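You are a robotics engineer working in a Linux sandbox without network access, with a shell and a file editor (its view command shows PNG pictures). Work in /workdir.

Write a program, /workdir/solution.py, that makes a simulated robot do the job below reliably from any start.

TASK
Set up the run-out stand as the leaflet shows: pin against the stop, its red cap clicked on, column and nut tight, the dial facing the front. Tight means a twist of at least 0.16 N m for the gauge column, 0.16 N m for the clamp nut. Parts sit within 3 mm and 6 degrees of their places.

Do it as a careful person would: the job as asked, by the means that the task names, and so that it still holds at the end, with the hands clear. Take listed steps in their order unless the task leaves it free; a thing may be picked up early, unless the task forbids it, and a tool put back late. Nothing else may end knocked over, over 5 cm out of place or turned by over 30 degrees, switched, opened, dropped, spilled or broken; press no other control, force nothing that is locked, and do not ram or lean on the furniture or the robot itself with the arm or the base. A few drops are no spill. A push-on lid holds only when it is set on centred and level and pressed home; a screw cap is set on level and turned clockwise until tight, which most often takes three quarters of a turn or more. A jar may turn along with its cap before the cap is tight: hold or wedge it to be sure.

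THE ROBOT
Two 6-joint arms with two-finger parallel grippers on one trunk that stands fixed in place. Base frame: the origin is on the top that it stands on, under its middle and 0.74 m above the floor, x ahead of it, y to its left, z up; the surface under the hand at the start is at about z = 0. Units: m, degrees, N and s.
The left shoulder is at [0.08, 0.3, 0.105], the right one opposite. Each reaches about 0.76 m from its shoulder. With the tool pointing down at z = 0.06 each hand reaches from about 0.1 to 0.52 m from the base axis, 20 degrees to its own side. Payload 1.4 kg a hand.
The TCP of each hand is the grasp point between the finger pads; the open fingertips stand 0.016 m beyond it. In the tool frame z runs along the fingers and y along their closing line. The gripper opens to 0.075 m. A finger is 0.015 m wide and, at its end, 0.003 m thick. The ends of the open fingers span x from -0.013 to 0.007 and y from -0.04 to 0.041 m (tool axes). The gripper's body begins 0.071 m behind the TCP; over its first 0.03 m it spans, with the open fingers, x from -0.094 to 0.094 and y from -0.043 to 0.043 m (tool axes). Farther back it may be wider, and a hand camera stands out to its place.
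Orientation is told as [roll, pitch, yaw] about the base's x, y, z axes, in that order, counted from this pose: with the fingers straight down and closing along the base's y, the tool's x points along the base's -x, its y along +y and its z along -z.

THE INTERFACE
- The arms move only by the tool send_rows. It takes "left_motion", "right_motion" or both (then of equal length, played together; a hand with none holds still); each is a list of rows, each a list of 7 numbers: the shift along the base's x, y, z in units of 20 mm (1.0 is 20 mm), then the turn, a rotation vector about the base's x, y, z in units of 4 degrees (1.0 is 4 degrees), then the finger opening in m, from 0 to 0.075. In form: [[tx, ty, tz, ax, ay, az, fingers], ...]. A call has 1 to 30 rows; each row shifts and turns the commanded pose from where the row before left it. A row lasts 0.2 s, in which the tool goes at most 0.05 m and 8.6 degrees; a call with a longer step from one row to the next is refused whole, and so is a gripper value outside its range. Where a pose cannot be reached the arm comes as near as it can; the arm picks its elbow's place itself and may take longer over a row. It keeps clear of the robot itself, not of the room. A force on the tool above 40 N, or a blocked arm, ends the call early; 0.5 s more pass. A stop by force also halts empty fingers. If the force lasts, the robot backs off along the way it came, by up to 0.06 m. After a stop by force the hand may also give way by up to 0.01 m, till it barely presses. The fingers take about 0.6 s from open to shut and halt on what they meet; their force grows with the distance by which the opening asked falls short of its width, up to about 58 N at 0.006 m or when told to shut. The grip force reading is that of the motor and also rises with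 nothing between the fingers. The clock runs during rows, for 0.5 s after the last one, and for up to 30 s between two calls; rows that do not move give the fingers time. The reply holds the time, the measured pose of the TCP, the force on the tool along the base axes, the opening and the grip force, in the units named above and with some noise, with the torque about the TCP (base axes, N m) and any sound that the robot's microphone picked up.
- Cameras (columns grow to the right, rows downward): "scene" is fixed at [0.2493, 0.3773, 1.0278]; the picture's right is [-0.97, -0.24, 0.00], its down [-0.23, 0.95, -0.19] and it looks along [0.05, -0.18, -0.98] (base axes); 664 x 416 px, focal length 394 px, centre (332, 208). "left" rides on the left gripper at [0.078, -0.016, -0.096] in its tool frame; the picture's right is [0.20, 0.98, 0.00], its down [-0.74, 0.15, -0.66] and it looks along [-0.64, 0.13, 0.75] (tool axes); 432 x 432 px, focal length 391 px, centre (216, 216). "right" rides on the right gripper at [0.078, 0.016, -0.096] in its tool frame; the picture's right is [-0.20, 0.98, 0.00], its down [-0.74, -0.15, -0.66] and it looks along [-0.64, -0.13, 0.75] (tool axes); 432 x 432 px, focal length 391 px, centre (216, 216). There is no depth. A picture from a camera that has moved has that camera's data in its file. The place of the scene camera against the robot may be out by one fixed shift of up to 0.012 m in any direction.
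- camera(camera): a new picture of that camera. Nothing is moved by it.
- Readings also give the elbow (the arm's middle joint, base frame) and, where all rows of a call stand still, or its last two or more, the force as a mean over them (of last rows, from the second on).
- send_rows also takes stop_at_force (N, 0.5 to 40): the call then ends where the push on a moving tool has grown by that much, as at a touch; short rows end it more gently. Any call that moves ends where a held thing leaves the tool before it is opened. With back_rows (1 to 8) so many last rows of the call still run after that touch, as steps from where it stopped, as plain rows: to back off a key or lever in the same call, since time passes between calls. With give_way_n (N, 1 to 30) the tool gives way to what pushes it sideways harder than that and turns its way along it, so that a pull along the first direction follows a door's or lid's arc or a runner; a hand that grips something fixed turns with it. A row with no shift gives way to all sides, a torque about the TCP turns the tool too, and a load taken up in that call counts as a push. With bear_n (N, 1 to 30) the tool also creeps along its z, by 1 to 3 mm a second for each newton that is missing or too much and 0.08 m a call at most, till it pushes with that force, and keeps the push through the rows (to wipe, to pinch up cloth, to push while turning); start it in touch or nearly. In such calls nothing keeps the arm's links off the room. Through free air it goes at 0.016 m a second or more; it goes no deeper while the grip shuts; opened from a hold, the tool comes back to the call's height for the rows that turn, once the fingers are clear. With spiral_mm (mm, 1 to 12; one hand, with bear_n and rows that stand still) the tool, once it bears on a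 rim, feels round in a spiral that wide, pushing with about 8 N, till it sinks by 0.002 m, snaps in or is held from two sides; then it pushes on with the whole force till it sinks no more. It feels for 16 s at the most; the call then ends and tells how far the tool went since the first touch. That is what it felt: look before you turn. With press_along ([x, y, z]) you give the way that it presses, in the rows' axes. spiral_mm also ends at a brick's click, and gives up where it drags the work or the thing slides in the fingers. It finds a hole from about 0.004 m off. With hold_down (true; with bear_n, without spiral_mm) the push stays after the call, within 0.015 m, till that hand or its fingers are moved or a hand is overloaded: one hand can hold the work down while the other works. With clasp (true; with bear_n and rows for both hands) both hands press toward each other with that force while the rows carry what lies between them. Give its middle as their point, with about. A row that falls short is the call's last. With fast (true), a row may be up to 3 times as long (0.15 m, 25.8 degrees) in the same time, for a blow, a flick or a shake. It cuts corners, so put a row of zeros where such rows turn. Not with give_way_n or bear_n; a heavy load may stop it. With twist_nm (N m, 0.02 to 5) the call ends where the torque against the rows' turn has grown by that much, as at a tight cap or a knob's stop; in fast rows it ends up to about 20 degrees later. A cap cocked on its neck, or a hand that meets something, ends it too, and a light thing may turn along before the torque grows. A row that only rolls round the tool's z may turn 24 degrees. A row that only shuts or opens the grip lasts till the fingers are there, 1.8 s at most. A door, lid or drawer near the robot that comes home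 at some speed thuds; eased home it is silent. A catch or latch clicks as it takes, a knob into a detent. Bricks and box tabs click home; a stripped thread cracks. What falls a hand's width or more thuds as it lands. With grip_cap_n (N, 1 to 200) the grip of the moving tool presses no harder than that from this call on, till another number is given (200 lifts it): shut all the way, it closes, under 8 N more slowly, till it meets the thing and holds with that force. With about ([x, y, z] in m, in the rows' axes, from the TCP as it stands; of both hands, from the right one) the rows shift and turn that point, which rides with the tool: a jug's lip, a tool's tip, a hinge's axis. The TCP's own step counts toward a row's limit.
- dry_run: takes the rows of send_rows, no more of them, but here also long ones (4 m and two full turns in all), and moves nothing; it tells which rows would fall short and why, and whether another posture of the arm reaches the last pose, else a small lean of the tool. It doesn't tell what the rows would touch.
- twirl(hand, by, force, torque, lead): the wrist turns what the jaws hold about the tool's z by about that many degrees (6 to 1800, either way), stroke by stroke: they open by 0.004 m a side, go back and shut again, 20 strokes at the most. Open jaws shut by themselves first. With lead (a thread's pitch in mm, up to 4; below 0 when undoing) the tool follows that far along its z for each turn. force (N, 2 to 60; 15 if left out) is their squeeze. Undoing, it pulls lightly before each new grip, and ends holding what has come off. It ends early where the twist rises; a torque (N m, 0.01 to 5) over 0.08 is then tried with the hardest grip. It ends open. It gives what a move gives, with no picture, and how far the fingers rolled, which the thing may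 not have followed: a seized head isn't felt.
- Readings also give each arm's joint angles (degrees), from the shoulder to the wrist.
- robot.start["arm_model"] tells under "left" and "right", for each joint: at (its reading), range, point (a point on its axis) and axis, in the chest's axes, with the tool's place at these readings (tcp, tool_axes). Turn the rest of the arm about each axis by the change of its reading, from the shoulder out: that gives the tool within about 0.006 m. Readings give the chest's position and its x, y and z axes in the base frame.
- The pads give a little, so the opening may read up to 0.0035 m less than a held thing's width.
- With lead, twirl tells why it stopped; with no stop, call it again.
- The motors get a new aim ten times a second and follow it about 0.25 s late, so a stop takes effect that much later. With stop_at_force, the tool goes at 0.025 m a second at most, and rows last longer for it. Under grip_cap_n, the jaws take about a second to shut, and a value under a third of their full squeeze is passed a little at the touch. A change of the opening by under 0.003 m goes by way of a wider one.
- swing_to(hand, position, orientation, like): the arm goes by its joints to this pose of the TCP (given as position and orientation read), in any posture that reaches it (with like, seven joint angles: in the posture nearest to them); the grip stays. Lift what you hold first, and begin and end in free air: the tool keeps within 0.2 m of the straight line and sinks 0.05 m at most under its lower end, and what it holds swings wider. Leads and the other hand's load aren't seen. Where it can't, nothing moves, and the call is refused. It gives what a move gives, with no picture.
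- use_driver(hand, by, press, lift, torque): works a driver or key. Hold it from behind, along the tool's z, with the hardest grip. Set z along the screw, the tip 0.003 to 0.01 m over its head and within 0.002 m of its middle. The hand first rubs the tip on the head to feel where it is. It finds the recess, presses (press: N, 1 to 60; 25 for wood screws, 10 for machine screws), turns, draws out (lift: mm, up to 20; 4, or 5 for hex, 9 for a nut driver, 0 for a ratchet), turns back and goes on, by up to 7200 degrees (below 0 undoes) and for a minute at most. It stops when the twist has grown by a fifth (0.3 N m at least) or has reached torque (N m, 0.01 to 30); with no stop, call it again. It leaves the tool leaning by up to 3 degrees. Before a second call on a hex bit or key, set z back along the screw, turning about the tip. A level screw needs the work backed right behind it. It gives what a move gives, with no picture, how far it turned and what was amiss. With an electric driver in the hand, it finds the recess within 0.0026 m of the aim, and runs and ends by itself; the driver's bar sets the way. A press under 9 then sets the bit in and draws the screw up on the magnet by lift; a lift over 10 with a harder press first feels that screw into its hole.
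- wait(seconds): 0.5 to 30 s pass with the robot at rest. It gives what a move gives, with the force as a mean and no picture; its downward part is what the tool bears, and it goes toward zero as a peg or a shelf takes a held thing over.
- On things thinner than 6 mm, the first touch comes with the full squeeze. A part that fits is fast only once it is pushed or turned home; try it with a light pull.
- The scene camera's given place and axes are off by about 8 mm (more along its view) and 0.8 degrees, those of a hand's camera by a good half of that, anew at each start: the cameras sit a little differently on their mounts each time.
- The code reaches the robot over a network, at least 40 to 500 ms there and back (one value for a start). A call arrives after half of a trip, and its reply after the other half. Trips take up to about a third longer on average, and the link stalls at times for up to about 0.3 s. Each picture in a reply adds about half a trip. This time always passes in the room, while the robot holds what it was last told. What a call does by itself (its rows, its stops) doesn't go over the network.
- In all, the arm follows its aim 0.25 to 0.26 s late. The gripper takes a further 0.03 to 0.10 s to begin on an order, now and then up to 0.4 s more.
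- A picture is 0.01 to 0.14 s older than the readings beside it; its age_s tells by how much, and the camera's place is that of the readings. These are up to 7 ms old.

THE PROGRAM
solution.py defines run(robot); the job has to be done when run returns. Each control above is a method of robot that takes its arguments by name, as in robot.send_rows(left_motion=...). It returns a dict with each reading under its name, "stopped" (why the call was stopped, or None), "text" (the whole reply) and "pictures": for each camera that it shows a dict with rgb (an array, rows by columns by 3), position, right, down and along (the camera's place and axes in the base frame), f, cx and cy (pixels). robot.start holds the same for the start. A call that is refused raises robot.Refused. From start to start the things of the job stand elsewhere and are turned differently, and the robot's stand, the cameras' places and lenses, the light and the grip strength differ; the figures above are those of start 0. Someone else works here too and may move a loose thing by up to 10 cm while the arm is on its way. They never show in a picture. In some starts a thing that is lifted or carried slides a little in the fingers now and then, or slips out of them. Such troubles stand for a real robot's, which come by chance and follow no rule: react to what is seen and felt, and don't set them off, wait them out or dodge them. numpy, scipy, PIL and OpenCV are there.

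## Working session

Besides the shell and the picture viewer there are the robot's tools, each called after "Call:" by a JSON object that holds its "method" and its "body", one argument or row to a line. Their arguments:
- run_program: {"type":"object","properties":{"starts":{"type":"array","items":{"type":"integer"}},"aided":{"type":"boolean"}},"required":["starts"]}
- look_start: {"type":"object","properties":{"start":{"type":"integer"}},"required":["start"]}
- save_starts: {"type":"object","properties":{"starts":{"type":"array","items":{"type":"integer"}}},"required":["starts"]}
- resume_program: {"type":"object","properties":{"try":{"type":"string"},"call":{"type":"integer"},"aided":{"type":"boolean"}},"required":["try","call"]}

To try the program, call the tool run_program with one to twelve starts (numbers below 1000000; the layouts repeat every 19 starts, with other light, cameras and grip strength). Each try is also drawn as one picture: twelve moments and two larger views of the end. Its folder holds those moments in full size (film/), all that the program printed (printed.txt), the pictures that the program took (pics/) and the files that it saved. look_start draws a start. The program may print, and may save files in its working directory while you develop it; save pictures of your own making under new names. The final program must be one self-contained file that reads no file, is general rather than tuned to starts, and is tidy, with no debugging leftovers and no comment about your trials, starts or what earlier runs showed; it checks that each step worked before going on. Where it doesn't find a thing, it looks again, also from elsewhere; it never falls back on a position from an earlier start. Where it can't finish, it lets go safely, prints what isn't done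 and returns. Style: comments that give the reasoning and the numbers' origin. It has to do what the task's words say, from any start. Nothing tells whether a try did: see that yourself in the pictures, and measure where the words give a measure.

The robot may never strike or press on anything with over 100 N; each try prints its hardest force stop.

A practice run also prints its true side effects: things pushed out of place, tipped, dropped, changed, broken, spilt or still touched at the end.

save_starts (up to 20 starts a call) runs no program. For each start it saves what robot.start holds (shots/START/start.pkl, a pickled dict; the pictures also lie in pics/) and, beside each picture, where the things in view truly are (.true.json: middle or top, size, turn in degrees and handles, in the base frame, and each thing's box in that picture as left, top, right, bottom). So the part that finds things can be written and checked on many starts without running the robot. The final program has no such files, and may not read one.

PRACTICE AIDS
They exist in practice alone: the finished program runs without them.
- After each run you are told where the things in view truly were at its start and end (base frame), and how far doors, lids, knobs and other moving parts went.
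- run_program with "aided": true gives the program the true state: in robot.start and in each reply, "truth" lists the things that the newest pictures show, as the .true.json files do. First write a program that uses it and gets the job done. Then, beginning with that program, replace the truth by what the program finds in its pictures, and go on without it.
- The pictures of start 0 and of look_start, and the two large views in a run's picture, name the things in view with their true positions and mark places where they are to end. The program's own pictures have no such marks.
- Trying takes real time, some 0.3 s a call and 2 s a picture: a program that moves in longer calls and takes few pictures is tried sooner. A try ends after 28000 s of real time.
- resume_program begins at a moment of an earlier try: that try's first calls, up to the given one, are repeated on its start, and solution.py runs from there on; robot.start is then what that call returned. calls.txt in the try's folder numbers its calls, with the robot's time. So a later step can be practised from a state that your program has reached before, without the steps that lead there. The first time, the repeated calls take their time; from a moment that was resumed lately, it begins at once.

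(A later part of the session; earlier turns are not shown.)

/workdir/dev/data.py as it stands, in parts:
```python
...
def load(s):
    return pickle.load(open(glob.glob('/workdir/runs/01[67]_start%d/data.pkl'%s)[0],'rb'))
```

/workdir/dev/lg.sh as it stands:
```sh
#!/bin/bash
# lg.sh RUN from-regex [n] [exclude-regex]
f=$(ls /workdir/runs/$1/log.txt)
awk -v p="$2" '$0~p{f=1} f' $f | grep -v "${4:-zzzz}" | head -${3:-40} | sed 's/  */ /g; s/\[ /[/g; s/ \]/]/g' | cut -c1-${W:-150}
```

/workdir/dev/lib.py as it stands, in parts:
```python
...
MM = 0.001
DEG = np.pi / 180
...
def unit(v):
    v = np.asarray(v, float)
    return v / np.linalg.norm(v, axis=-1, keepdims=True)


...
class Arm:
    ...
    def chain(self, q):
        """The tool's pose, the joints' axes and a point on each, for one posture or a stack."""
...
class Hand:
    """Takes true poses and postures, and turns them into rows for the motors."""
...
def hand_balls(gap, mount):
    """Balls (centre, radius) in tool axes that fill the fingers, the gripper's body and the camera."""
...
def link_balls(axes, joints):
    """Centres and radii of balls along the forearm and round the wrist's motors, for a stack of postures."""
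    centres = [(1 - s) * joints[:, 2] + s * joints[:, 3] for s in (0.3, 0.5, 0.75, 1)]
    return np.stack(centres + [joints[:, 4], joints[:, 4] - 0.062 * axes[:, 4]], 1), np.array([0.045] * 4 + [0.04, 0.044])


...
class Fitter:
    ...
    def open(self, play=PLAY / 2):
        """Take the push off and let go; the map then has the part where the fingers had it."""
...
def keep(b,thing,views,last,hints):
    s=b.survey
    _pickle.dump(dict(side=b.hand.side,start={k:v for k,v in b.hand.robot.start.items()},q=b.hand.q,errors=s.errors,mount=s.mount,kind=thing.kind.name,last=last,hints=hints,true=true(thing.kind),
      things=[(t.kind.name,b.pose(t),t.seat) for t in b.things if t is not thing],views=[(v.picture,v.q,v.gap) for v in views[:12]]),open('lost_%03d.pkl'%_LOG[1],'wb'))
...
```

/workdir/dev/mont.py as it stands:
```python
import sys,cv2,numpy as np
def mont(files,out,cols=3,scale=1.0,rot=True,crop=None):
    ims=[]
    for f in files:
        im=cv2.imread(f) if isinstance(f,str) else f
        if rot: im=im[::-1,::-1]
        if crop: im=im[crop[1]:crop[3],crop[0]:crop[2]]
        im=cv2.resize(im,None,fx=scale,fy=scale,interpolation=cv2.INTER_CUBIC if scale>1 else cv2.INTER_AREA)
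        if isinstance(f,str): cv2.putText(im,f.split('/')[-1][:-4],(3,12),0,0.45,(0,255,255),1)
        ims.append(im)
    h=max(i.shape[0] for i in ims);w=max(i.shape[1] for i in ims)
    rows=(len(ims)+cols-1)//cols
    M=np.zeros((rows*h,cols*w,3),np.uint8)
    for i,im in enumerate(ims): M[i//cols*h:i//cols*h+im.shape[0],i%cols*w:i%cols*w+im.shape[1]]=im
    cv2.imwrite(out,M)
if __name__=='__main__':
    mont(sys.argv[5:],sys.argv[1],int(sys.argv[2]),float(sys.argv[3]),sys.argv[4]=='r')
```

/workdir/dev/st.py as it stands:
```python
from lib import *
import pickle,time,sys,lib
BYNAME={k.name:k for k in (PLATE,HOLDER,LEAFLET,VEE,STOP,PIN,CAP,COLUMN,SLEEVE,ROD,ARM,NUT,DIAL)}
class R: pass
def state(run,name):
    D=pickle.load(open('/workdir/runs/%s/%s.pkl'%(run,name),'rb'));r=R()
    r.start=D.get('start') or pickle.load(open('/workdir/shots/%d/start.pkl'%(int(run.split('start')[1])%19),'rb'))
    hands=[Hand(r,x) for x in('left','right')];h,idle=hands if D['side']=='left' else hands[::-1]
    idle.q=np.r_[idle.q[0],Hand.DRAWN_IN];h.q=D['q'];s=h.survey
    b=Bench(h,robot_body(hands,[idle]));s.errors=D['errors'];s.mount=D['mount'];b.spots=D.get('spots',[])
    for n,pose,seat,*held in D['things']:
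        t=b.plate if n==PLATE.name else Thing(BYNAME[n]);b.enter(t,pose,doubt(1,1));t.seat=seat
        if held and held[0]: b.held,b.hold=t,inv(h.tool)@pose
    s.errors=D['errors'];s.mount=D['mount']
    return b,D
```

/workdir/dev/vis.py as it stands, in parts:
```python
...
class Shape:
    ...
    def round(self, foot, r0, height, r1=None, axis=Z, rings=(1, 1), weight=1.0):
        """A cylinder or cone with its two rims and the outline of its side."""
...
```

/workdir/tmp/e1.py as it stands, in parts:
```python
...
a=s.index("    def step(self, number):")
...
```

```bash
cd /workdir && W=220 dev/lg.sh 022_start7 'STEP 8' 60 'slide|plate ' | cut -c1-260; W=260 dev/lg.sh 022_start2 'STEP 8' 14 'slide|plate '
```

```text
[1335] STEP 8 gauge arm t=997
[1335] plan gauge arm direct inf
[1336] STEP 8 gauge arm no grip on the gauge arm is within reach t=997
[1336] plan gauge arm direct inf
[1337] STEP 8 gauge arm no grip on the gauge arm is within reach t=997
[1341] no route [-114. -27. 125. 83. 0. 64.]
[1344] shove [36.3 150.7 19.4] [180. 0. 1.8] [36.23 -11.48 0.]
[1346] KEYS {'stopped in row 6 (left hand)': "the force on the tool changed by as much as was asked; the commanded pose now lies on the row's line, as far along as the tool got"}
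[1346] STOP stopped in row 6 (left hand): the force on the tool changed by as much as was asked; the commanded pose now lies on the row's line, as far along as the tool got [-0.1 0.1 2.2] 0.0
[1346] STEP 8 gauge arm the arm did not get through: stopped in row 6 (left hand): the force on the tool changed by as much as was asked; the commanded pose now lies on the row's line, as far along as the tool got t=1015
[1348] plan gauge arm direct 3.5
[1353] pick gauge arm [-0. 18.6 18.9] [-180. 10. -90.] [-83. -19. 120. 72. 4. 24.]
[1354] sight gauge arm score 0.90 len 164 [26.23 -0.91 2.1 0.02 3.12 0.09] 120
[1356] KEYS {'left hand out of reach, approached as far as the arm can': "row 3 (row 3: the arm would meet the robot's body; short by 0.006 m and 1.0 degrees)"}
[1356] STOP left hand out of reach, approached as far as the arm can [0.4 0. 1.] 0.0495
[1356] STEP 8 gauge arm the arm did not get through: left hand out of reach, approached as far as the arm can t=1028
[1356] plan gauge arm direct inf
[1357] STEP 8 gauge arm no grip on the gauge arm is within reach t=1029
[1357] plan gauge arm direct inf
[1358] STEP 8 gauge arm no grip on the gauge arm is within reach t=1029
[1361] no route [-114. -23. 123. 82. 0. 64.]
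[1364] no route [-142. -50. 138. 78. -20. 39.]
[1366] no route [-87. -59. 137. 78. 0. -29.]
[1368] no route [-80. -59. 138. 77. 3. -53.]
[1371] no route [-107. -29. 126. 85. 0. 41.]
[1371] STEP 8 gauge arm the arm cannot get at the gauge arm t=1029
[1371] plan gauge arm direct inf
[1371] STEP 8 gauge arm no grip on the gauge arm is within reach t=1029
[1376] no route [-88. -22. 122. 81. 0. -29.]
[1379] no route [-78. -31. 127. 86. 0. -80.]
[1381] no route [-82. -25. 124. 83. 0. -53.]
[1383] shove [36.6 151.4 20.7] [180. 0. 121.9] [36.24 -11.42 0.]
[1388] STEP 8 gauge arm the gauge arm is not where it was t=1066
[1400] rank gauge arm 2 11 [0.78, 0.57, 0.57, 0.54] [91.1 137.2 -0.3] [-0.2 0.1 166.2]
[1400] found gauge arm [91. 137. 8.] TRUE [([0.087, 0.134, 0.008], 167.0, 0)] 121
[1400] sight gauge arm score 0.86 len 269 [0.25 0.08 -0.23 -0.16 -0.01 0.01] 122
[1401] truly [([0.087, 0.134, 0.008], 167.0, 0)]
[1401] plan gauge arm direct 5.9
[1408] pick gauge arm [-0. 18.6 18.9] [-180. 10. -90.] [-83. -20. 121. 72. 3. 21.]
[1408] sight gauge arm score 0.88 len 204 [-2.2 3.24 1.71 0.67 0.66 0.45] 123
[1412] gripped 0.0294 51.9 [-0.47 -0.05 -0.3 -0.03 0.02 0.14]
[1414] hold score 0.88 len 175 [-0.49 0.19 -0.94 1.02 -0.06 -0.43] tilt 0.9 z 24.5 [(0, 23)] 124
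[1423] hold score 0.84 len 175 [-0.49 0.16 -0.96 0.96 -0.03 -0.35] tilt 0.3 z 134.7 [(0, 135)] 125
[1423] plate score 0.89 len 92 [-0.85 -0.06 0.14 0.32 -0.02 0.32] 126
[1423] miss [0.13 1.63 -9.52 -0.26 0.11 0.63] aside 0.0
[1427] hold score 0.84 len 175 [-0.49 0.16 -0.95 0.93 -0.04 -0.35] tilt 0.6 z 124.4 [(0, 124)] 127
[1427] plate score 0.90 len 106 [-0.93 0.35 0.4 0.48 -0.06 0.35] 128
[1427] miss [-0.33 0.62 1.14 -0.08 -0.02 0.26] aside 0.0
[1430] slide level 25.1 short 24.8 [0.1 0.3 -0.] [0. -0. -0.3] [1.7 -0.5 -0.1]
[1431] slide level 23.1 short 22.4 [0.1 0.3 -0.] [-0. 0. -0.3] [1.4 -0.5 -0.9]
[1432] slide level 21.1 short 20.6 [0.2 -0.1 0.] [0.1 0. -0.3] [1.7 -2.1 -0.9]
[1432] slide level 19.1 short 18.5 [0.3 0.6 -0.] [0.1 0. -0.2] [1.2 -1.1 -0.2]
[1433] slide level 17.1 short 17.1 [0.8 -0.3 0.] [0.1 0.1 -0.1] [1.5 -0.9 -0.4]
[1434] slide level 12.1 short 12.8 [-0.4 0.4 -0.] [0. -0.2 -0.2] [0.3 -1.3 0.]
[1436] slide level 7.1 short 6.9 [0. 0.5 -0.] [0. -0. -0.1] [2.1 -1. -0.3]
[1437] slide level 2.1 short 1.9 [-0.3 0.2 -0.] [0.1 -0.1 0.] [0.4 -0.8 -0.8]
[1439] slide level 0.1 short -0.1 [-0.4 0.2 -0.] [0.1 0. 0.] [0.8 -0.6 0.7]
[1440] slide level -1.9 short -0.5 [-0.5 0.2 -0.] [0.2 0.2 0.] [0.7 -1.4 4.5]
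[1442] slide level -3.9 short -0.9 [-0.7 0. -0.] [0.2 0.2 0.] [-1.9 0.1 5.3]
[1442] insert gauge arm 0 short -0.9 False
[1363] STEP 8 gauge arm t=901
[1363] plan gauge arm direct 3.3
[1366] pick gauge arm [0. -25. 19.] [-180. 0. -90.] [-69. -30. 126. 83. 0. 76.]
[1368] sight gauge arm score 0.75 len 262 [0.6 0.11 -0.04 0.38 0.03 -0.31] 149
[1369] KEYS {'left hand out of reach, approached as far as the arm can': "row 5 (row 5: the arm would meet the robot's body; short by 0.004 m and 0.0 degrees)"}
[1369] STOP left hand out of reach, approached as far as the arm can [-1. 0.3 -0.3] 0.0499
[1369] STEP 8 gauge arm the arm did not get through: left hand out of reach, approached as far as the arm can t=910
[1371] plan gauge arm direct 3.3
[1373] no route [-69. -30. 126. 82. 0. 76.]
[1374] no route [-53. -32. 126. 84. 10. 92.]
[1375] pick gauge arm [-0. -27.7 18.5] [-180. 20. -90.] [-37. -29. 125. 88. 19. 109.]
[1376] sight gauge arm score 0.74 len 229 [0.82 0.7 -0.08 0.74 -0.1 -0.05] 150
[1379] gripped 0.0298 54.7 [-0.15 -0.8 0.32 -0.01 0. -0.04]
[1382] hold score 0.73 len 159 [-0.5 0.06 -1.1 0.52 -0.12 -0.34] tilt 1.3 z 23.1 [(0, 22)] 151
```

```bash
cd /workdir/dev && cat > t25.py <<'EOF'
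from st import *
import re
from scipy.optimize import minimize
r=R();r.start=pickle.load(open('/workdir/shots/11/start.pkl','rb'))
hands=[Hand(r,x) for x in('left','right')];h=hands[0]
out=pickle.load(open('/workdir/runs/023_start11/keep.pkl','rb'))
Qs,ys=[],[]
for Q,t in out:
    m=re.search(r'short: row (\d+)',t);n=int(m[1])-1 if m else 30
    for i in (n-1,n-2,n-4):
        if i>=0: Qs.append(Q[i]);ys.append(1)
    if m: Qs.append(Q[n]);ys.append(0)
Qs=np.array(Qs);ys=np.array(ys)
balls=hand_balls(0.05,h.nominal);grp=np.array([0 if b[2]>-0.058 else 2 if b[0]>0.0 and b[2]<-0.09 else 1 for b in balls])
tool,axes,joints=h.arm.chain(Qs);P=balls[:,:3]@tool[:,:3,:3].transpose(0,2,1)+tool[:,None,:3,3];C,rr=link_balls(axes,joints)
P=np.concatenate([P,C[:,-2:]],1);rad=np.r_[balls[:,3],rr[-2:]];grp=np.r_[grp,3,3]
def seg(P,a,b):
    u=unit(b-a);L=np.linalg.norm(b-a,axis=-1)[:,None];d=P-a[:,None];al=np.clip((d*u[:,None]).sum(2),0,L)
    return np.linalg.norm(d-al[...,None]*u[:,None],axis=2)
n=len(Qs);foot=np.tile(h.arm.foot,(n,1));o=np.zeros((n,3))
D={'upper':seg(P,joints[:,1],joints[:,2]),'shoulder':seg(P,joints[:,1]-0.02*axes[:,1],joints[:,1]+0.02*axes[:,1]),'base':seg(P,foot,foot+0.05*Z),'mastlow':seg(P,o,o+0.06*Z),'mastmid':seg(P,o+0.06*Z,o+0.14*Z),'masthi':seg(P,o+0.25*Z,o+0.9*Z)}
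F={(k,g):(D[k]-rad)[:,grp==g].min(1) for k in D for g in range(4)}
print(h.arm.shoulder,h.arm.links)
for k,v in F.items():
    ok=np.sort(v[ys==1]);print(k,(ok[[0,2,5,10]]/MM).round(),'bad below ok[2]:',(v[ys==0]<ok[2]).sum(),' +4mm',(v[ys==0]<ok[2]+0.004).sum(),(v[ys==1]<ok[2]+0.004).sum())
un=(ys==0)&np.all([v>np.sort(v[ys==1])[2]+0.006 for v in F.values()],0);print('unexplained',un.sum(),(ys==0).sum())
for i in np.nonzero(un)[0][:25]: print((Qs[i]/DEG).round(),(tool[i,:3,3]/MM).round(),[(k,round((v[i]-np.sort(v[ys==1])[2])/MM)) for k,v in sorted(F.items(),key=lambda kv:kv[1][i]-np.sort(kv[1][ys==1])[2])[:2]])
EOF
python t25.py
```

```text
[0.02 0.1 ] [0.26 0.25 0.07]
('upper', 0) [43. 46. 46. 47.] bad below ok[2]: 16  +4mm 56 50
('upper', 1) [38. 43. 45. 46.] bad below ok[2]: 5  +4mm 19 16
('upper', 2) [23. 24. 24. 25.] bad below ok[2]: 15  +4mm 42 48
('upper', 3) [ 97. 100. 103. 108.] bad below ok[2]: 1  +4mm 1 6
('shoulder', 0) [35. 36. 38. 39.] bad below ok[2]: 5  +4mm 16 15
('shoulder', 1) [32. 36. 40. 42.] bad below ok[2]: 2  +4mm 9 4
('shoulder', 2) [28. 29. 35. 37.] bad below ok[2]: 0  +4mm 0 3
('shoulder', 3) [ 98. 100. 104. 111.] bad below ok[2]: 1  +4mm 1 5
('base', 0) [63. 65. 72. 74.] bad below ok[2]: 1  +4mm 1 4
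('base', 1) [84. 87. 89. 92.] bad below ok[2]: 3  +4mm 5 8
('base', 2) [76. 78. 82. 89.] bad below ok[2]: 0  +4mm 0 5
('base', 3) [137. 147. 156. 163.] bad below ok[2]: 0  +4mm 1 3
('mastlow', 0) [35. 37. 39. 43.] bad below ok[2]: 18  +4mm 28 9
('mastlow', 1) [28. 32. 37. 41.] bad below ok[2]: 6  +4mm 11 4
('mastlow', 2) [38. 47. 54. 57.] bad below ok[2]: 3  +4mm 4 3
('mastlow', 3) [27. 38. 60. 69.] bad below ok[2]: 2  +4mm 2 3
('mastmid', 0) [ 6. 15. 16. 19.] bad below ok[2]: 15  +4mm 20 12
('mastmid', 1) [-3.  1.  4.  7.] bad below ok[2]: 12  +4mm 29 8
('mastmid', 2) [11. 15. 17. 23.] bad below ok[2]: 5  +4mm 5 7
('mastmid', 3) [-8.  6. 11. 15.] bad below ok[2]: 4  +4mm 7 4
('masthi', 0) [59. 63. 67. 73.] bad below ok[2]: 1  +4mm 2 7
('masthi', 1) [ 2.  3.  7. 11.] bad below ok[2]: 8  +4mm 12 5
('masthi', 2) [38. 39. 41. 47.] bad below ok[2]: 1  +4mm 2 8
('masthi', 3) [-38. -36. -35. -32.] bad below ok[2]: 2  +4mm 6 11
unexplained 170 395
[-64.  -6. 119.  91.   9. -30.] [ 57. 195.  71.] [(('base', 0), 11), (('upper', 0), 17)]
[-79. -12. 118.  89.  -1. -16.] [ 71. 197.  70.] [(('base', 0), 23), (('upper', 2), 29)]
[-97.   3.  97.  91.  -7.  10.] [ 63. 103. 100.] [(('masthi', 1), 9), (('mastmid', 1), 14)]
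[-102.   -4.  109.   85.   -9.   35.] [ 72. 122.  77.] [(('masthi', 3), 25), (('mastmid', 1), 25)]
[-67. -15. 120.  84.   4. -20.] [ 83. 181.  66.] [(('base', 0), 36), (('upper', 0), 40)]
[-88.   8. 104.  80.   7.  67.] [90. 76. 38.] [(('mastlow', 1), 11), (('mastmid', 1), 17)]
[-100.    1.  108.   79.   -3.   15.] [ 50. 116.  54.] [(('mastmid', 1), 9), (('mastmid', 3), 11)]
[-102.    2.  103.   89.    1.   10.] [ 28. 127.  81.] [(('mastmid', 1), 17), (('masthi', 1), 24)]
[-64. -16. 121.  85.   9. -41.] [ 63. 169.  69.] [(('upper', 0), 31), (('upper', 1), 32)]
[-82. -31. 123.  72.   5.  -1.] [ 68. 139.  78.] [(('shoulder', 2), 10), (('upper', 2), 11)]
[-101.   -6.  111.   86.   -6.   20.] [ 61. 147.  76.] [(('mastmid', 3), 30), (('masthi', 3), 32)]
[-103.  -10.  114.   77.   -3.   -8.] [ 24. 131.  67.] [(('masthi', 3), 24), (('mastmid', 1), 37)]
[-55.  -7. 118.  88.  11.  -9.] [ 88. 192.  68.] [(('base', 0), 25), (('upper', 2), 27)]
[-104.   -7.  106.   85.   -5.   17.] [ 44. 122.  91.] [(('masthi', 3), 10), (('mastmid', 1), 31)]
[-53. -31. 122.  77.  10.  24.] [140. 176.  81.] [(('upper', 2), 10), (('shoulder', 2), 13)]
[-105.   -5.  100.   92.  -18.  -72.] [ 17. 100. 103.] [(('masthi', 3), 13), (('mastmid', 0), 21)]
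[-102.   -5.  111.   90.  -17.   17.] [ 90. 154.  89.] [(('mastmid', 3), 25), (('upper', 2), 34)]
[-33. -10. 124.  84.  14. -21.] [108. 202.  56.] [(('base', 1), 15), (('base', 0), 16)]
[-102.   -4.  112.   74.  -10.   33.] [72. 94. 60.] [(('mastmid', 1), 12), (('mastlow', 1), 24)]
[-92. -13. 118.  91.  -6. -24.] [ 57. 202.  76.] [(('base', 0), 19), (('upper', 0), 23)]
[-96.  -6. 116.  89.  -4.  35.] [ 85. 181.  68.] [(('mastmid', 3), 20), (('base', 0), 28)]
[-94. -21. 123.  77.   8.  -1.] [ 28. 169.  59.] [(('upper', 2), 7), (('shoulder', 2), 16)]
[-86.  -0. 113.  92.   7. -20.] [ 32. 185.  72.] [(('base', 0), 29), (('upper', 0), 37)]
[-48. -18. 123.  83.   5. -33.] [105. 193.  60.] [(('upper', 0), 23), (('base', 1), 23)]
[-60.   3. 113.  89.   4.   4.] [112. 194.  60.] [(('upper', 2), 15), (('base', 0), 42)]
```

```bash
cd /workdir && W=200 dev/lg.sh 022_start0 'STEP 4' 50 'slide|plate |KEYS' | cut -c1-200
```

```text
[1316] STEP 4 red cap t=795
[1322] plan red cap direct inf via 27.3 84
[1326] pick red cap [0. 0. 20.] [180. 0. 180.] [-73. 18. 83. 80. 1. -3.]
[1328] sight red cap score 0.82 len 109 [1.46 0.48 0.08 -0.03 -0.02 0.09] 129
[1331] gripped 0.0347 57.9 [-1.3 -0.07 -0.37 -0.07 0.39 -0.09]
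[1333] hold score 0.89 len 86 [-0.28 0.38 -1.28 0.1 0.02 0.02] tilt 0.3 z 23.0 [(0, 22)] 130
[1339] set down [345.7 98.7 23.1] [0. 0. 0.] False cost 25
[1340] hold score 0.86 len 85 [-0.28 0.4 -1.36 0.03 0.29 0.03] tilt 0.4 z 46.3 [(0, 48)] 131
[1341] slide level 2.2 short 2.2 [0. 0. 0.] [0.3 0.2 0.1] [0.2 -1. 0.3]
[1342] slide level 0.2 short 1.1 [-0.2 -0.4 0.] [0.3 0.2 0.1] [-0.4 0.7 0.3]
[1342] slide level -1.8 short -1.2 [0.1 -0.7 0.] [0.2 0.1 0.1] [-1. 0.7 1.6]
[1344] slide level -3.8 short -1.5 [-0.3 -0.8 0.] [0. 0.2 0.1] [2.4 -2.5 9.5]
[1351] plan red cap direct inf via 20.2 84
[1355] pick red cap [-6.9 0. 16.8] [180. 50. 180.] [-29. -23. 134. 22. 13. 6.]
[1356] STEP 4 red cap the red cap is not where it was t=840
[1371] rank red cap 2 14 [0.68, 0.4, 0.36, 0.34] [344.6 98.4 22.9] [-0.2 -0.1 0.]
[1372] found red cap [345. 98. 31.] TRUE [([0.335, 0.094, 0.032], -106.0, 0)] 132
[1372] sight red cap score 0.81 len 106 [0.51 0.91 0.34 -0.05 -0.11 0.04] 133
[1373] truly [([0.335, 0.094, 0.032], -106.0, 0)]
[1380] plan red cap direct inf via 20.9 84
[1386] pick red cap [-6.9 0. 16.8] [180. 50. 180.] [-29. -23. 134. 22. 13. 6.]
[1387] STEP 4 red cap the red cap is not where it was t=871
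[1402] rank red cap 2 15 [0.57, 0.4, 0.36, 0.36] [345. 98.9 22.8] [-0.1 -0.1 0.]
[1414] rank red cap 2 16 [0.6, 0.33, 0.31, 0.28] [345. 97.6 22.7] [-0.1 0. -0.]
[1415] found red cap [345. 98. 31.] TRUE [([0.335, 0.094, 0.032], -106.0, 0)] 134
[1415] sight red cap score 0.82 len 102 [0.38 -0.42 0.26 -0.12 0.03 0.] 135
[1415] truly [([0.335, 0.094, 0.032], -106.0, 0)]
[1420] plan red cap direct inf via 20.7 84
[1425] pick red cap [-6.9 0. 16.8] [180. 50. 180.] [-29. -22. 134. 21. 13. 6.]
[1426] STEP 4 red cap the red cap is not where it was t=915
[1439] rank red cap 2 15 [0.56, 0.39, 0.36, 0.35] [344.7 98.8 22.8] [-0.2 -0.1 0.]
[1454] rank red cap 2 16 [0.53, 0.33, 0.32, 0.29] [345.1 97.8 22.8] [-0.1 0. 0.]
[1491] rank red cap 7 20 [0.55, 0.35, 0.34, 0.24] [345. 97.8 22.9] [-0.1 0. -0.]
[1512] rank red cap 2 16 [0.56, 0.33, 0.33, 0.31] [344.7 98.1 22.9] [-0.1 0. -0.]
[1538] rank red cap 9 20 [0.59, 0.38, 0.37, 0.34] [344.3 98. 23.2] [-0.7 0.3 -0.1]
[1559] rank red cap 2 16 [0.52, 0.33, 0.32, 0.31] [344.5 97.5 23.5] [-0.9 0.6 -0.]
[1594] no route [-96. -5. 74. 99. 0. 0.]
[1659] rank red cap 37 20 [0.58, 0.38, 0.37, 0.27] [344.4 98. 23.2] [-0.7 0.3 -0.]
[1681] rank red cap 2 16 [0.57, 0.34, 0.25, 0.24] [344.5 97.9 23.3] [-0.5 0.6 -0.]
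[1682] found red cap [345. 98. 32.] TRUE [([0.335, 0.094, 0.032], -106.0, 0)] 136
[1682] sight red cap score 0.81 len 107 [-0.3 -0.38 0.44 -0.44 -0.56 -0.1] 137
[1683] truly [([0.335, 0.094, 0.032], -106.0, 0)]
[1693] plan red cap direct inf via 19.9 84
[1699] pick red cap [-6.9 0. 16.8] [180. 50. 180.] [-29. -23. 135. 21. 14. 6.]
[1700] STEP 4 red cap the red cap is not where it was t=1184
[1715] rank red cap 2 14 [0.49, 0.38, 0.36, 0.34] [344.5 98.5 22.8] [-0.1 -0.2 0.]
[1732] rank red cap 2 16 [0.47, 0.32, 0.32, 0.31] [344.7 97.8 22.7] [-0.1 0.1 -0.1]
[1770] rank red cap 7 20 [0.48, 0.34, 0.34, 0.33] [344.7 97.8 22.7] [-0.1 0.1 -0.1]
[1789] rank red cap 2 16 [0.5, 0.33, 0.33, 0.27] [344.7 98. 22.9] [-0. -0.3 -0.]
[1822] rank red cap 9 20 [0.51, 0.36, 0.34, 0.27] [344.5 97.6 23.] [-1.4 0.7 -0.]
```

```bash
cd /workdir && W=150 dev/lg.sh 022_start6 'STEP 7' 46 'KEYS|plate ' | cut -c1-150; echo;  W=150 dev/lg.sh 022_start10 'STEP 6' 42 'plate |KEYS' | cut -c1-150; grep -n "STOP" runs/022_start2/log.txt | grep -v torque | cut -c1-200
```

```text
[1222] STEP 7 guide rod t=773
[1224] plan guide rod direct 0.2
[1227] pick guide rod [0. 0. 80.] [180. 20. 180.] [-3. 34. 42. 83. 3. 3.]
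[1228] sight holder score 0.85 len 90 [-0.06 0.14 -0.57 0.36 -0.02 -0.03] 107
[1229] sight guide rod score 0.75 len 59 [-0.21 -0.37 -0.08 0.22 -0.01 -0.01] 108
[1233] gripped 0.0089 50.9 [-0.37 -0.62 1.89 0.07 0.02 -0.06]
[1236] hold score 0.74 len 57 [0.06 0.15 -0.03 -0.03 -0.39 0.02] tilt 0.8 z 109.1 [(0, 110)] 109
[1242] hold score 0.83 len 57 [0.06 0.14 -0.05 -0.16 -0.21 0.06] tilt 0.4 z 82.9 [(1, 84)] 110
[1242] plate score 0.87 len 277 [1.39 -0.05 -0.19 0.48 -0.24 -0.11] 111
[1242] miss [0.45 -2.23 -9.48 -0.57 -0.4 -0.27] aside 0.0
[1247] hold score 0.83 len 57 [0.08 0.12 -0.03 -0.17 -0.19 0.07] tilt 0.7 z 72.8 [(0, 73)] 112
[1247] plate score 0.82 len 352 [1.15 -0.19 -0.06 0.43 -0.19 0.] 113
[1247] miss [1.87 -0.05 0.71 0.28 0.21 0.49] aside 0.0
[1251] hold score 0.84 len 57 [-0.07 0.1 -0.03 -0.2 -0.06 0.08] tilt 0.5 z 72.5 [(0, 73)] 114
[1251] plate score 0.82 len 354 [0.67 -0.52 -0.29 0.4 -0.2 0.06] 115
[1251] miss [2.29 0.09 0.78 0.04 -0.04 0.25] aside 0.0
[1258] hold score 0.84 len 57 [0.24 0.24 -0.05 -0.1 -0.4 0.04] tilt 0.8 z 72.6 [(0, 73)] 116
[1258] plate score 0.82 len 342 [-0.24 -0.56 -0.18 0.4 -0.18 0.22] 117
[1258] miss [1.29 0.41 0.83 0.37 0.08 0.23] aside 0.0
[1266] hold score 0.75 len 59 [0.91 0.11 0.87 0.12 2.04 -0.04] tilt 2.0 z 73.3 [(1, 59)] 118
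[1266] plate score 0.85 len 295 [-0.11 -0.87 -0.44 0.27 -0.06 0.16] 119
[1266] miss [1.75 -1.27 -0.15 -1.22 -1.7 -0.25] aside 0.0
[1275] slide level 12.8 short 13.9 [-1.3 0.6 -0.] [-0.1 -0.1 -0.] [-0.6 1.1 9.4]
[1276] slide level 10.8 short 13.4 [-1.4 0.5 -0.] [0. 0.1 -0.] [-1.4 1.2 14.6]
[1278] slide push 5 short 13.7 [-1.5 -0. 0.] [-0. -0. 0.1] [-2.7 1.4 8.4]
[1280] slide push 10 short 13.5 [-1.6 0.2 0.] [-0.1 -0.2 0.] [-2.3 0.3 11.]
[1281] slide push 15 short 13.2 [-1.8 0.5 -0.] [-0.1 -0.2 0.1] [-0.7 -0.2 13.5]
[1282] hold score 0.78 len 58 [0.65 0.07 0.69 -0.04 1.31 0.02] tilt 0.6 z 72.1 [(1, 58)] 120
[1282] insert guide rod 0 short 13.9 False
[1287] hold score 0.81 len 63 [3.05 0.05 5.76 0.24 2.78 -0.09] SLID tilt 0.9 z 70.7 [(1, 61)] 121
[1287] plate score 0.82 len 292 [0.16 -0.52 -0.26 0.39 -0.22 0.14] 122
[1287] miss [2.47 -1.66 2.62 -0.56 -0.79 -0.02] aside 0.0
[1297] hold score 0.81 len 65 [0.14 0.02 0.2 0.19 1.34 -0.08] tilt 1.8 z 73.6 [(1, 64)] 123
[1297] plate score 0.85 len 278 [-0.23 -0.2 -0.09 0.48 -0.26 0.24] 124
[1297] miss [4.02 -2.63 -0.15 -1.06 -1.64 -0.] aside 0.0
[1306] hold score 0.81 len 63 [-0.34 0.06 -0.34 0.14 1.1 -0.06] tilt 0.6 z 73.1 [(3, 63)] 125
[1306] plate score 0.83 len 298 [-0.02 -0.01 -0.08 0.51 -0.22 0.18] 126
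[1306] miss [3.57 -2.34 0.47 -0.07 -0.41 -0.06] aside 0.0
[1315] hold score 0.81 len 64 [-0.21 0.06 -0.2 0.14 1.05 -0.05] tilt 0.7 z 72.8 [(2, 63)] 127
[1315] plate score 0.84 len 295 [1.14 0.32 -0.07 0.51 -0.18 -0.] 128
[1315] miss [3.38 -2.24 0.71 -0.12 -0.6 -0.03] aside 0.0
[1324] hold score 0.82 len 65 [0.09 0. 0.25 0.06 1.02 -0.03] tilt 0.2 z 72.6 [(2, 63)] 129
[1324] plate score 0.84 len 297 [1.16 0.35 0.03 0.54 -0.27 0.1] 130
[1324] miss [3.46 -2.22 1.06 -0.58 -0.21 0.21] aside 0.0
[1333] slide level 12.5 short 12.0 [-3.2 2.3 -0.] [-0.4 -0.5 -0.1] [0.7 0.6 0.9]
[1335] slide level 10.5 short 9.8 [-3. 2. -0.] [-0.3 -0.5 -0.1] [0.3 1.3 0.8]

[1498] STEP 6 height sleeve t=846
[1499] plan height sleeve direct 2.8
[1503] pick height sleeve [0. 0. 36.] [180. 40. 180.] [5. 42. 52. 47. 1. 4.]
[1503] sight height sleeve score 0.80 len 144 [-2.16 -1.73 -1.59 0.05 0.53 -0.38] 118
[1507] gripped 0.0229 53.8 [1.78 0.89 3.63 0.18 -0.58 0.01]
[1509] hold score 0.85 len 101 [2.83 -0.3 -1.1 -0.19 2.28 0.2] SLID tilt 2.4 z 39.6 [(0, 39)] 119
[1516] hold score 0.85 len 100 [0.1 -0.1 -0.12 -0.24 0.25 0.2] tilt 1.2 z 150.8 [(2, 152)] 120
[1517] plate score 0.67 len 63 [-2.37 -1. -1.13 -0.09 0.05 0.26] 121
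[1517] miss [0.78 1.63 -9.67 -0.27 -0.86 0.17] aside 0.0
[1520] hold score 0.85 len 100 [0.11 -0.05 -0.07 -0.18 0.57 0.16] tilt 0.6 z 141.3 [(2, 143)] 122
[1520] plate score 0.71 len 71 [-2.08 -1.09 -1.27 -0.09 0.07 0.22] 123
[1520] miss [1.33 0.36 -0.3 0.29 -0.22 -0.] aside 0.0
[1524] slide level 74.4 short 74.4 [-1.7 0.4 0.] [0.1 -0. -0.2] [0.8 0.2 0.2]
[1525] slide level 72.4 short 72.8 [-1.1 -0.1 0.] [0.1 -0.1 -0.1] [0.2 -1.5 -0.4]
[1525] slide level 70.4 short 71.7 [-1.1 0.8 0.] [0. -0.1 -0.2] [-0.4 -0.4 0.4]
[1526] slide level 68.4 short 69.0 [-1.2 0.7 0.] [0.1 -0.2 -0.2] [0.2 -0.9 0.6]
[1527] slide level 63.4 short 63.8 [1. 1.2 -0.] [0.1 0.4 0.] [1.1 -0.7 1.8]
[1528] slide level 58.4 short 58.8 [1.2 0.1 -0.] [-0.1 0.6 0.2] [0.1 -0.3 -1.3]
[1530] slide level 53.4 short 55.5 [1.8 -0.2 -0.] [-0.1 0.5 0.1] [0.4 -0.8 1.2]
[1531] slide push 5 short 55.4 [0.9 0.6 -0.] [0. 0.4 -0.] [0.5 -1.6 -0.9]
[1532] slide push 10 short 53.4 [0.6 -0. -0.] [0.2 0. 0.1] [2.9 -0.5 0.3]
[1534] slide push 10 short 52.0 [0.9 -0.5 -0.] [0.2 0. 0.2] [2.8 1.2 0.8]
[1535] slide push 10 short 49.5 [1.2 -0.9 -0.] [0.1 0.3 0.2] [4.6 1.8 0.7]
[1536] slide push 10 short 48.1 [0.9 -0.5 -0.] [0.1 0.3 0.2] [4.5 0.4 2.]
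[1538] slide push 10 short 47.0 [1. 0. -0.] [0.1 0.3 0.1] [2.5 0.3 1.2]
[1539] slide push 10 short 46.3 [1. -0.1 -0.] [0.1 0.4 0.] [4.5 1.2 2.6]
[1540] slide push 15 short 44.8 [1.1 -1.2 -0.] [0.1 0.1 0.2] [2.6 0.7 4.4]
[1542] slide push 15 short 44.3 [0.7 -0.4 -0.] [0.1 0.1 0.] [2. 1.1 7.3]
[1543] hold score 0.86 len 99 [0.06 -0.07 -0.14 -0.22 0.21 0.18] tilt 0.1 z 107.9 [(3, 111)] 124
[1543] insert height sleeve 0 short 44.9 False
[1547] hold score 0.87 len 100 [0.07 -0.05 -0.12 -0.15 0.28 0.13] tilt 0.7 z 146.6 [(3, 148)] 125
[1548] plate score 0.69 len 66 [-2.32 -1.65 -1.76 -0.14 0.19 0.22] 126
[1548] miss [-0.18 -0.49 -6.1 -0.22 1.1 0.12] aside 0.0
[1550] hold score 0.84 len 101 [0.1 0. -0.04 -0.07 0.55 0.07] tilt 0.5 z 141.3 [(3, 143)] 127
[1550] plate score 0.71 len 70 [-0.08 -1.7 -1.66 -0.18 0.03 -0.] 128
[1550] miss [1.37 -1.5 -0.72 -0.15 -0.15 -0.14] aside 0.0
[1554] hold score 0.85 len 101 [0.08 -0.03 -0.06 -0.14 0.64 0.12] tilt 0.7 z 140.1 [(2, 142)] 129
[1554] plate score 0.69 len 68 [-1.86 -0.82 -0.86 -0.22 0.09 0.2] 130
[1554] miss [1.8 1.11 1.21 0.17 -0.19 -0.06] aside 0.0
[1558] hold score 0.85 len 101 [0.09 -0.02 -0.06 -0.11 0.62 0.1] tilt 0.3 z 140.9 [(3, 142)] 131
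[1558] plate score 0.70 len 70 [-1.85 -1.26 -1.43 -0.1 0.03 0.21] 132
[1558] miss [0.53 -0.64 -0.04 0.05 0.01 -0.24] aside 0.0
96:[ 696]    STOP stopped in row 12 (left hand): the force on the tool passed its limit at 40 N (the readings are from after the stop); the commanded pose is now the measured one [0.5 0.2 0.3] 0.014
376:[1369]    STOP left hand out of reach, approached as far as the arm can [-1.   0.3 -0.3] 0.0499
```

```bash
cd /workdir && sed -n 86,104p runs/022_start2/log.txt | cut -c1-330; grep -h "STOP\|KEYS" runs/022_start0/log.txt | cut -c1-300 | head; grep -h "STOP" runs/022_start10/log.txt | grep -v torque | cut -c1-300; python dev/mont.py tmp/m.png 3 0.6 3 runs/022_start6/d116* runs/022_start6/d118* runs/022_start6/d123*
```

```text
[ 667]   insert vee block 0 short -0.2 False
[ 672]   plate score 0.75 len 68 [ 1.51  0.23  0.02 -0.02 -0.13 -0.11] 51
[ 672]   seat vee block score 0.78 len 194 off 0.5 [ 0.11  0.22  0.73 -0.19 -0.95  0.08] 52
[ 672] STEP 1 vee block  t=246
[ 672]  plan vee block direct 0.8
[ 676]  pick vee block [ 0.  0. 26.] [180.   0. 180.] [ 41.  21.  78.  80.  -1. -50.]
[ 677]   sight vee block score 0.68 len 194 [ 1.44 -2.94  0.2  -0.3  -0.25  0.13] 53
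[ 683]   gripped 0.0438 54.4 [-1.19  1.15 -0.69  0.27  0.03  0.  ]
[ 685]   hold score 0.82 len 170 [ 0.03 -0.02  0.15 -0.63  0.01 -0.14]  tilt 0.9 z 29.9 [(0, 43), (0, 29)] 54
[ 696]    KEYS {'stopped in row 12 (left hand)': 'the force on the tool passed its limit at 40 N (the readings are from after the stop); the commanded pose is now the measured one'}
[ 696]    STOP stopped in row 12 (left hand): the force on the tool passed its limit at 40 N (the readings are from after the stop); the commanded pose is now the measured one [0.5 0.2 0.3] 0.014
[ 696] STEP 1 vee block the part has slipped out of the fingers t=266
[ 723]  rank vee block 2 15 [0.65, 0.65, 0.5, 0.37] [370.7 455.3   0.2] [-0.2 -0.2 68.9]
[ 723]   found vee block [371. 455.  20.] TRUE [([0.306, 0.228, 0.043], -112.0, 0), ([0.375, 0.456, 0.02], -111.0, 0)] 55
[ 724]   sight vee block score 0.66 len 225 [-1.1  -1.84 -0.56  0.06  0.03 -0.36] 56
[ 724]   truly [([0.306, 0.228, 0.043], -112.0, 0), ([0.375, 0.456, 0.02], -111.0, 0)]
[ 725]  plan vee block direct 0.9
[ 731]  pick vee block [ 0.  0. 26.] [180.  10. 180.] [ 27.  15.  84.  71.  -7. -39.]
[ 732]   sight vee block score 0.68 len 196 [-0.32 -1.75 -0.46  0.32 -0.38 -0.52] 57
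[ 739]    KEYS {'stopped in row 20 (left hand)': 'the held thing left the tool; the commanded pose is now the measured one'}
[ 739]    STOP stopped in row 20 (left hand): the held thing left the tool; the commanded pose is now the measured one [ 0.3 -0.4  0.6] 0.0
[1103]    KEYS {'stopped in row 10 (left hand)': 'the held thing left the tool; the commanded pose is now the measured one'}
[1103]    STOP stopped in row 10 (left hand): the held thing left the tool; the commanded pose is now the measured one [-1.5  0.9 -1.1] 0.0001
[1126]    KEYS {'stopped in row 21 (left hand)': 'the held thing left the tool; the commanded pose is now the measured one'}
[1126]    STOP stopped in row 21 (left hand): the held thing left the tool; the commanded pose is now the measured one [-1.2 -0.7  0. ] 0.0
[1217]    KEYS {'heard': 'thud', 'stopped in row 20 (left hand)': 'the held thing left the tool; the commanded pose is now the measured one'}
[1217]    STOP stopped in row 20 (left hand): the held thing left the tool; the commanded pose is now the measured one [ 0.5 -0.1  0.2] 0.0
[1592]    STOP stopped in row 3 (right hand): it sank and bears again, or is held from two sides; the commanded pose is now the measured one [-2.9 -0.3  3.7] 0.0229
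```

View /workdir/tmp/m.png

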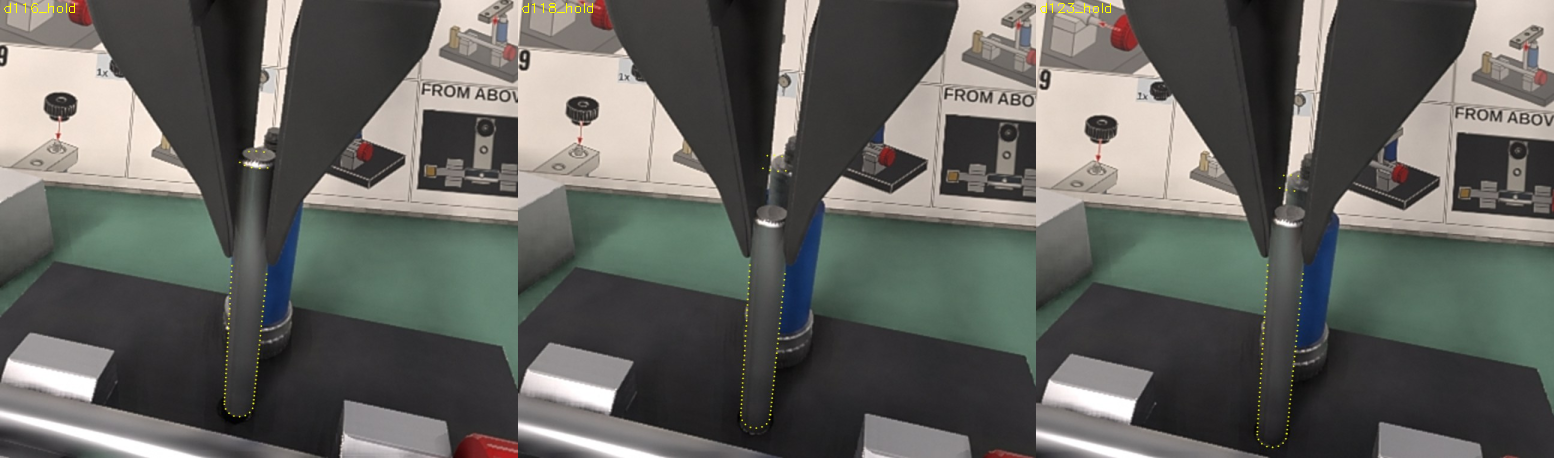

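```bash
cd /workdir && sed -n 42,266p src/a_geometry.py
```

```text
# ---------------------------------------------------------------- poses

def unit(v):
    v = np.asarray(v, float)
    return v / np.linalg.norm(v, axis=-1, keepdims=True)


def turn(vector):
    return cv2.Rodrigues(np.array(vector, float))[0]


def rotvec(R):
    return Rotation.from_matrix(R).as_rotvec()


def about(axis, degrees):
    return turn(degrees * DEG * np.asarray(axis))


def frame(R=None, p=(0, 0, 0)):
    T = np.eye(4)
    T[:3, 3] = p
    if R is not None:
        T[:3, :3] = R
    return T


def at(x=0, y=0, z=0, R=None):
    """A pose given in millimetres."""
    return frame(R, np.array([x, y, z]) * MM)


def inv(T):
    return frame(T[:3, :3].T, -T[:3, :3].T @ T[:3, 3])


def apply(T, points):
    return np.asarray(points, float) @ T[:3, :3].T + T[:3, 3]


def shifted(T, shift):
    """One pose or a stack of them, moved along the outer axes."""
    T = T.copy()
    T[..., :3, 3] += shift
    return T


def nudge(T, step):
    """T after a shift and a turn (six numbers) in its own axes."""
    return T @ frame(turn(step[3:]), step[:3])


def offset(A, B):
    """The six numbers that nudge A into B."""
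    D = inv(A) @ B
    return np.r_[D[:3, 3], rotvec(D[:3, :3])]


def difference(A, B):
    """The shift and the turn from A to B in the outer axes."""
    return np.r_[B[:3, 3] - A[:3, 3], rotvec(B[:3, :3] @ A[:3, :3].T)]


def moved(T, step):
    """T after a shift and a turn about its own origin, both in the outer axes."""
    return frame(turn(step[3:]) @ T[:3, :3], T[:3, 3] + step[:3])


def between(A, B, share):
    return nudge(A, share * offset(A, B))


def angle(a, b):
    """Between two unit vectors, in degrees."""
    return np.arccos(np.clip(a @ b, -1, 1)) / DEG


def bearing(v):
    return np.arctan2(v[1], v[0]) / DEG


def doubt(mm, degrees):
    """The covariance of a nudge, from standard deviations."""
    return np.diag(np.r_[np.broadcast_to(mm, 3) * MM, np.broadcast_to(degrees, 3) * DEG] ** 2)


def in_axes(covariance, R):
    """The same covariance for a body whose axes are the columns of R."""
    both = np.kron(np.eye(2), R)
    return both.T @ covariance @ both


def carried(T):
    """What a nudge of a frame does to a body that lies at T in it, in the body's axes."""
    R = T[:3, :3]
    return np.block([[R.T, (np.cross(np.eye(3), T[:3, 3]) @ R).T], [np.zeros((3, 3)), R.T]])


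# ---------------------------------------------------------------- shapes

class Shape:
    """The edges that a camera can see of a body, and the convex solids that it fills.

    It is built in millimetres and kept in metres.
    """
    PLANES = 14         # enough for a twelve-sided stand-in for a cylinder

    def __init__(self, spacing=1.5):
        self.spacing = spacing
        self.edges = np.zeros((0, 10))      # point, tangent, the point that must be in view, weight
        self.sides = np.zeros((0, 9))       # of round bodies: axis point, axis, radius, slope, weight
        self.solids = np.zeros((0, self.PLANES, 4))
        self.corners = []

    def _add_edge(self, points, tangents, lift, weight):
        rows = np.c_[points * MM, tangents, (points + lift) * MM, np.full(len(points), weight)]
        self.edges = np.r_[self.edges, rows]
        return self

    def line(self, a, b, lift=(0, 0, 0), weight=1.0):
        a, b = np.array(a, float), np.array(b, float)
        n = max(1, round(np.linalg.norm(b - a) / self.spacing))
        points = a + np.outer((np.arange(n) + 0.5) / n, b - a)
        return self._add_edge(points, np.tile(unit(b - a), (n, 1)), lift, weight)

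    def loop(self, points, lift=(0, 0, 0), weight=1.0):
        for a, b in zip(points, np.roll(points, -1, 0)):
            self.line(a, b, lift, weight)
        return self

    @staticmethod
    def _spokes(axis, n):
        u = unit(np.cross(axis, [0.6, 0.48, 0.64]))
        a = np.arange(n)[:, None] * 2 * np.pi / n
        return np.cos(a) * u + np.sin(a) * np.cross(axis, u)

    def ring(self, centre, radius, axis=Z, sunk=0.0, weight=1.0):
        """A circle; sunk is its depth below the face, as at the foot of a hole's chamfer."""
        spokes = self._spokes(axis, max(16, round(2 * np.pi * radius / self.spacing)))
        return self._add_edge(centre + radius * spokes, np.cross(axis, spokes), sunk * axis, weight)

    def solid(self, points):
        points = np.asarray(points, float) * MM
        planes = np.unique(ConvexHull(points).equations.round(6), axis=0)
        self.solids = np.r_[self.solids, planes[None, np.arange(self.PLANES) % len(planes)]]
        self.corners.append(points)
        return self

    def block(self, low, high):
        return self.solid(list(itertools.product(*zip(low, high))))

    def prism(self, outline, along):
        """The edges of an outline drawn out along a vector."""
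        near = np.asarray(outline, float)
        for point in near:
            self.line(point, point + along)
        return self.loop(near).loop(near + along)

    def box(self, low, high):
        (x0, y0, z0), (x1, y1, z1) = low, high
        self.prism([(x0, y0, z0), (x1, y0, z0), (x1, y1, z0), (x0, y1, z0)], (0, 0, z1 - z0))
        return self.block(low, high)

    def lathe(self, profile, origin=(0, 0, 0), axis=Z, weight=1.0):
        """A round body from (radius, height, weight of the rim there) along its side."""
        origin = np.asarray(origin, float)
        for radius, height, rim in profile:
            if rim:
                self.ring(origin + height * axis, radius, axis, weight=rim * weight)
        for (r0, h0, _), (r1, h1, _) in zip(profile, profile[1:]):
            if h1 - h0 < 0.5:
                continue
            n = max(1, round((h1 - h0) / self.spacing))
            s = (np.arange(n) + 0.5) / n
            centres = origin + np.outer(h0 + s * (h1 - h0), axis)
            self.sides = np.r_[self.sides, np.c_[centres * MM, np.tile(axis, (n, 1)), (r0 + s * (r1 - r0)) * MM,
                                                 np.tile([(r1 - r0) / (h1 - h0), weight], (n, 1))]]
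            spokes = self._spokes(axis, 12)
            self.solid(np.r_[origin + h0 * axis + r0 * spokes, origin + h1 * axis + r1 * spokes])
        return self

    def join(self, other, T):
        """Take in another shape that lies at T."""
        R, e, s = T[:3, :3].T, other.edges, other.sides
        self.edges = np.r_[self.edges, np.c_[apply(T, e[:, :3]), e[:, 3:6] @ R, apply(T, e[:, 6:9]), e[:, 9]]]
        self.sides = np.r_[self.sides, np.c_[apply(T, s[:, :3]), s[:, 3:6] @ R, s[:, 6:]]]
        return self.fill(other, T)

    def fill(self, other, T):
        """Take in only the solids of another shape."""
        self.solids = np.r_[self.solids, other.solids @ inv(T)]
        self.corners = self.corners + [apply(T, c) for c in other.corners]
        return self

    def distance(self, points):
        """From each point to the nearest solid; a little too small off the corners."""
        return (np.tensordot(points, self.solids[..., :3], (-1, -1)) + self.solids[..., 3]).max(-1).min(-1)

    def hides(self, points, eye, grow=-0.2 * MM):
        """Which of the points lie behind a solid, seen from the eye."""
        normals, offsets = self.solids[..., :3], self.solids[..., 3] - grow
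        start, end = (np.tensordot(p, normals, (-1, -1)) + offsets for p in (points, eye))
        with np.errstate(divide='ignore', invalid='ignore'):
            t = start / (start - end)
        enter = np.where(start > 0, np.where(end < 0, t, 2.0), 0.0).max(2)
        leave = np.where((end > 0) & (start <= 0), t, 1.0).min(2)
        return (enter < leave).any(1)

    def outline(self, eye):
        """Points, tangents and weights of the edges that are seen from the eye."""
        centre, axis = self.sides[:, :3], self.sides[:, 3:6]
        radius, slope, weight = self.sides[:, 6:].T[:, :, None]
        up = ((eye - centre) * axis).sum(1, keepdims=True)
        out = eye - centre - up * axis
        cos = (radius + slope * up) / np.linalg.norm(out, axis=1, keepdims=True)
        rows = [self.edges]
        for sin in np.sqrt(np.maximum(0, 1 - cos ** 2)) * [[[-1]], [[1]]]:
            spoke = cos * unit(out) + sin * np.cross(axis, unit(out))
            points = centre + radius * spoke
            rows.append(np.c_[points, unit(axis + slope * spoke), points, weight][abs(cos[:, 0]) < 1])
        rows = np.concatenate(rows)
        rows = rows[~self.hides(rows[:, 6:9], eye)]
        return rows[:, :3], rows[:, 3:6], rows[:, 9]
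```

```bash
cd /workdir && python - <<'EOF'
import pickle,re,collections
out=pickle.load(open('runs/023_start11/keep.pkl','rb'))
c=collections.Counter()
for Q,t in out:
    if 'short' in t:
        last=bool(re.search(r'\b30 \(',t));k=(last,re.sub(r'[-\d.]+','N',t.split('degrees',1)[1])[:150]);c[k]+=1
for k,v in c.items(): print(v,k)
print([t for Q,t in out if 'short' in t and not re.search(r'\b30 \(',t)][:2])
EOF
```

```text
145 (True, '; no clear posture reaches the last pose from here; it does with the tool turned by [N, N, N] degrees about the base axes)')
184 (True, '; no clear posture reaches the last pose from here)')
18 (True, '; another posture of the arm reaches the last pose)')
26 (False, '; no clear posture reaches the last pose from here; it does with the tool turned by [N, N, N] degrees about the base axes)')
21 (False, '; no clear posture reaches the last pose from here)')
1 (False, '; another posture of the arm reaches the last pose)')
["left hand would fall short: row 22, 23, 24, 26, 27, 28, 29 (row 22: the arm would meet the robot's body; short by 0.003 m and 3.0 degrees; no clear posture reaches the last pose from here; it does with the tool turned by [3.0, 28.0, -11.0] degrees about the base axes)", "left hand would fall short: row 26, 27, 28 (row 26: the arm would meet the robot's body; short by 0.003 m and 3.0 degrees; no clear posture reaches the last pose from here)"]
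```

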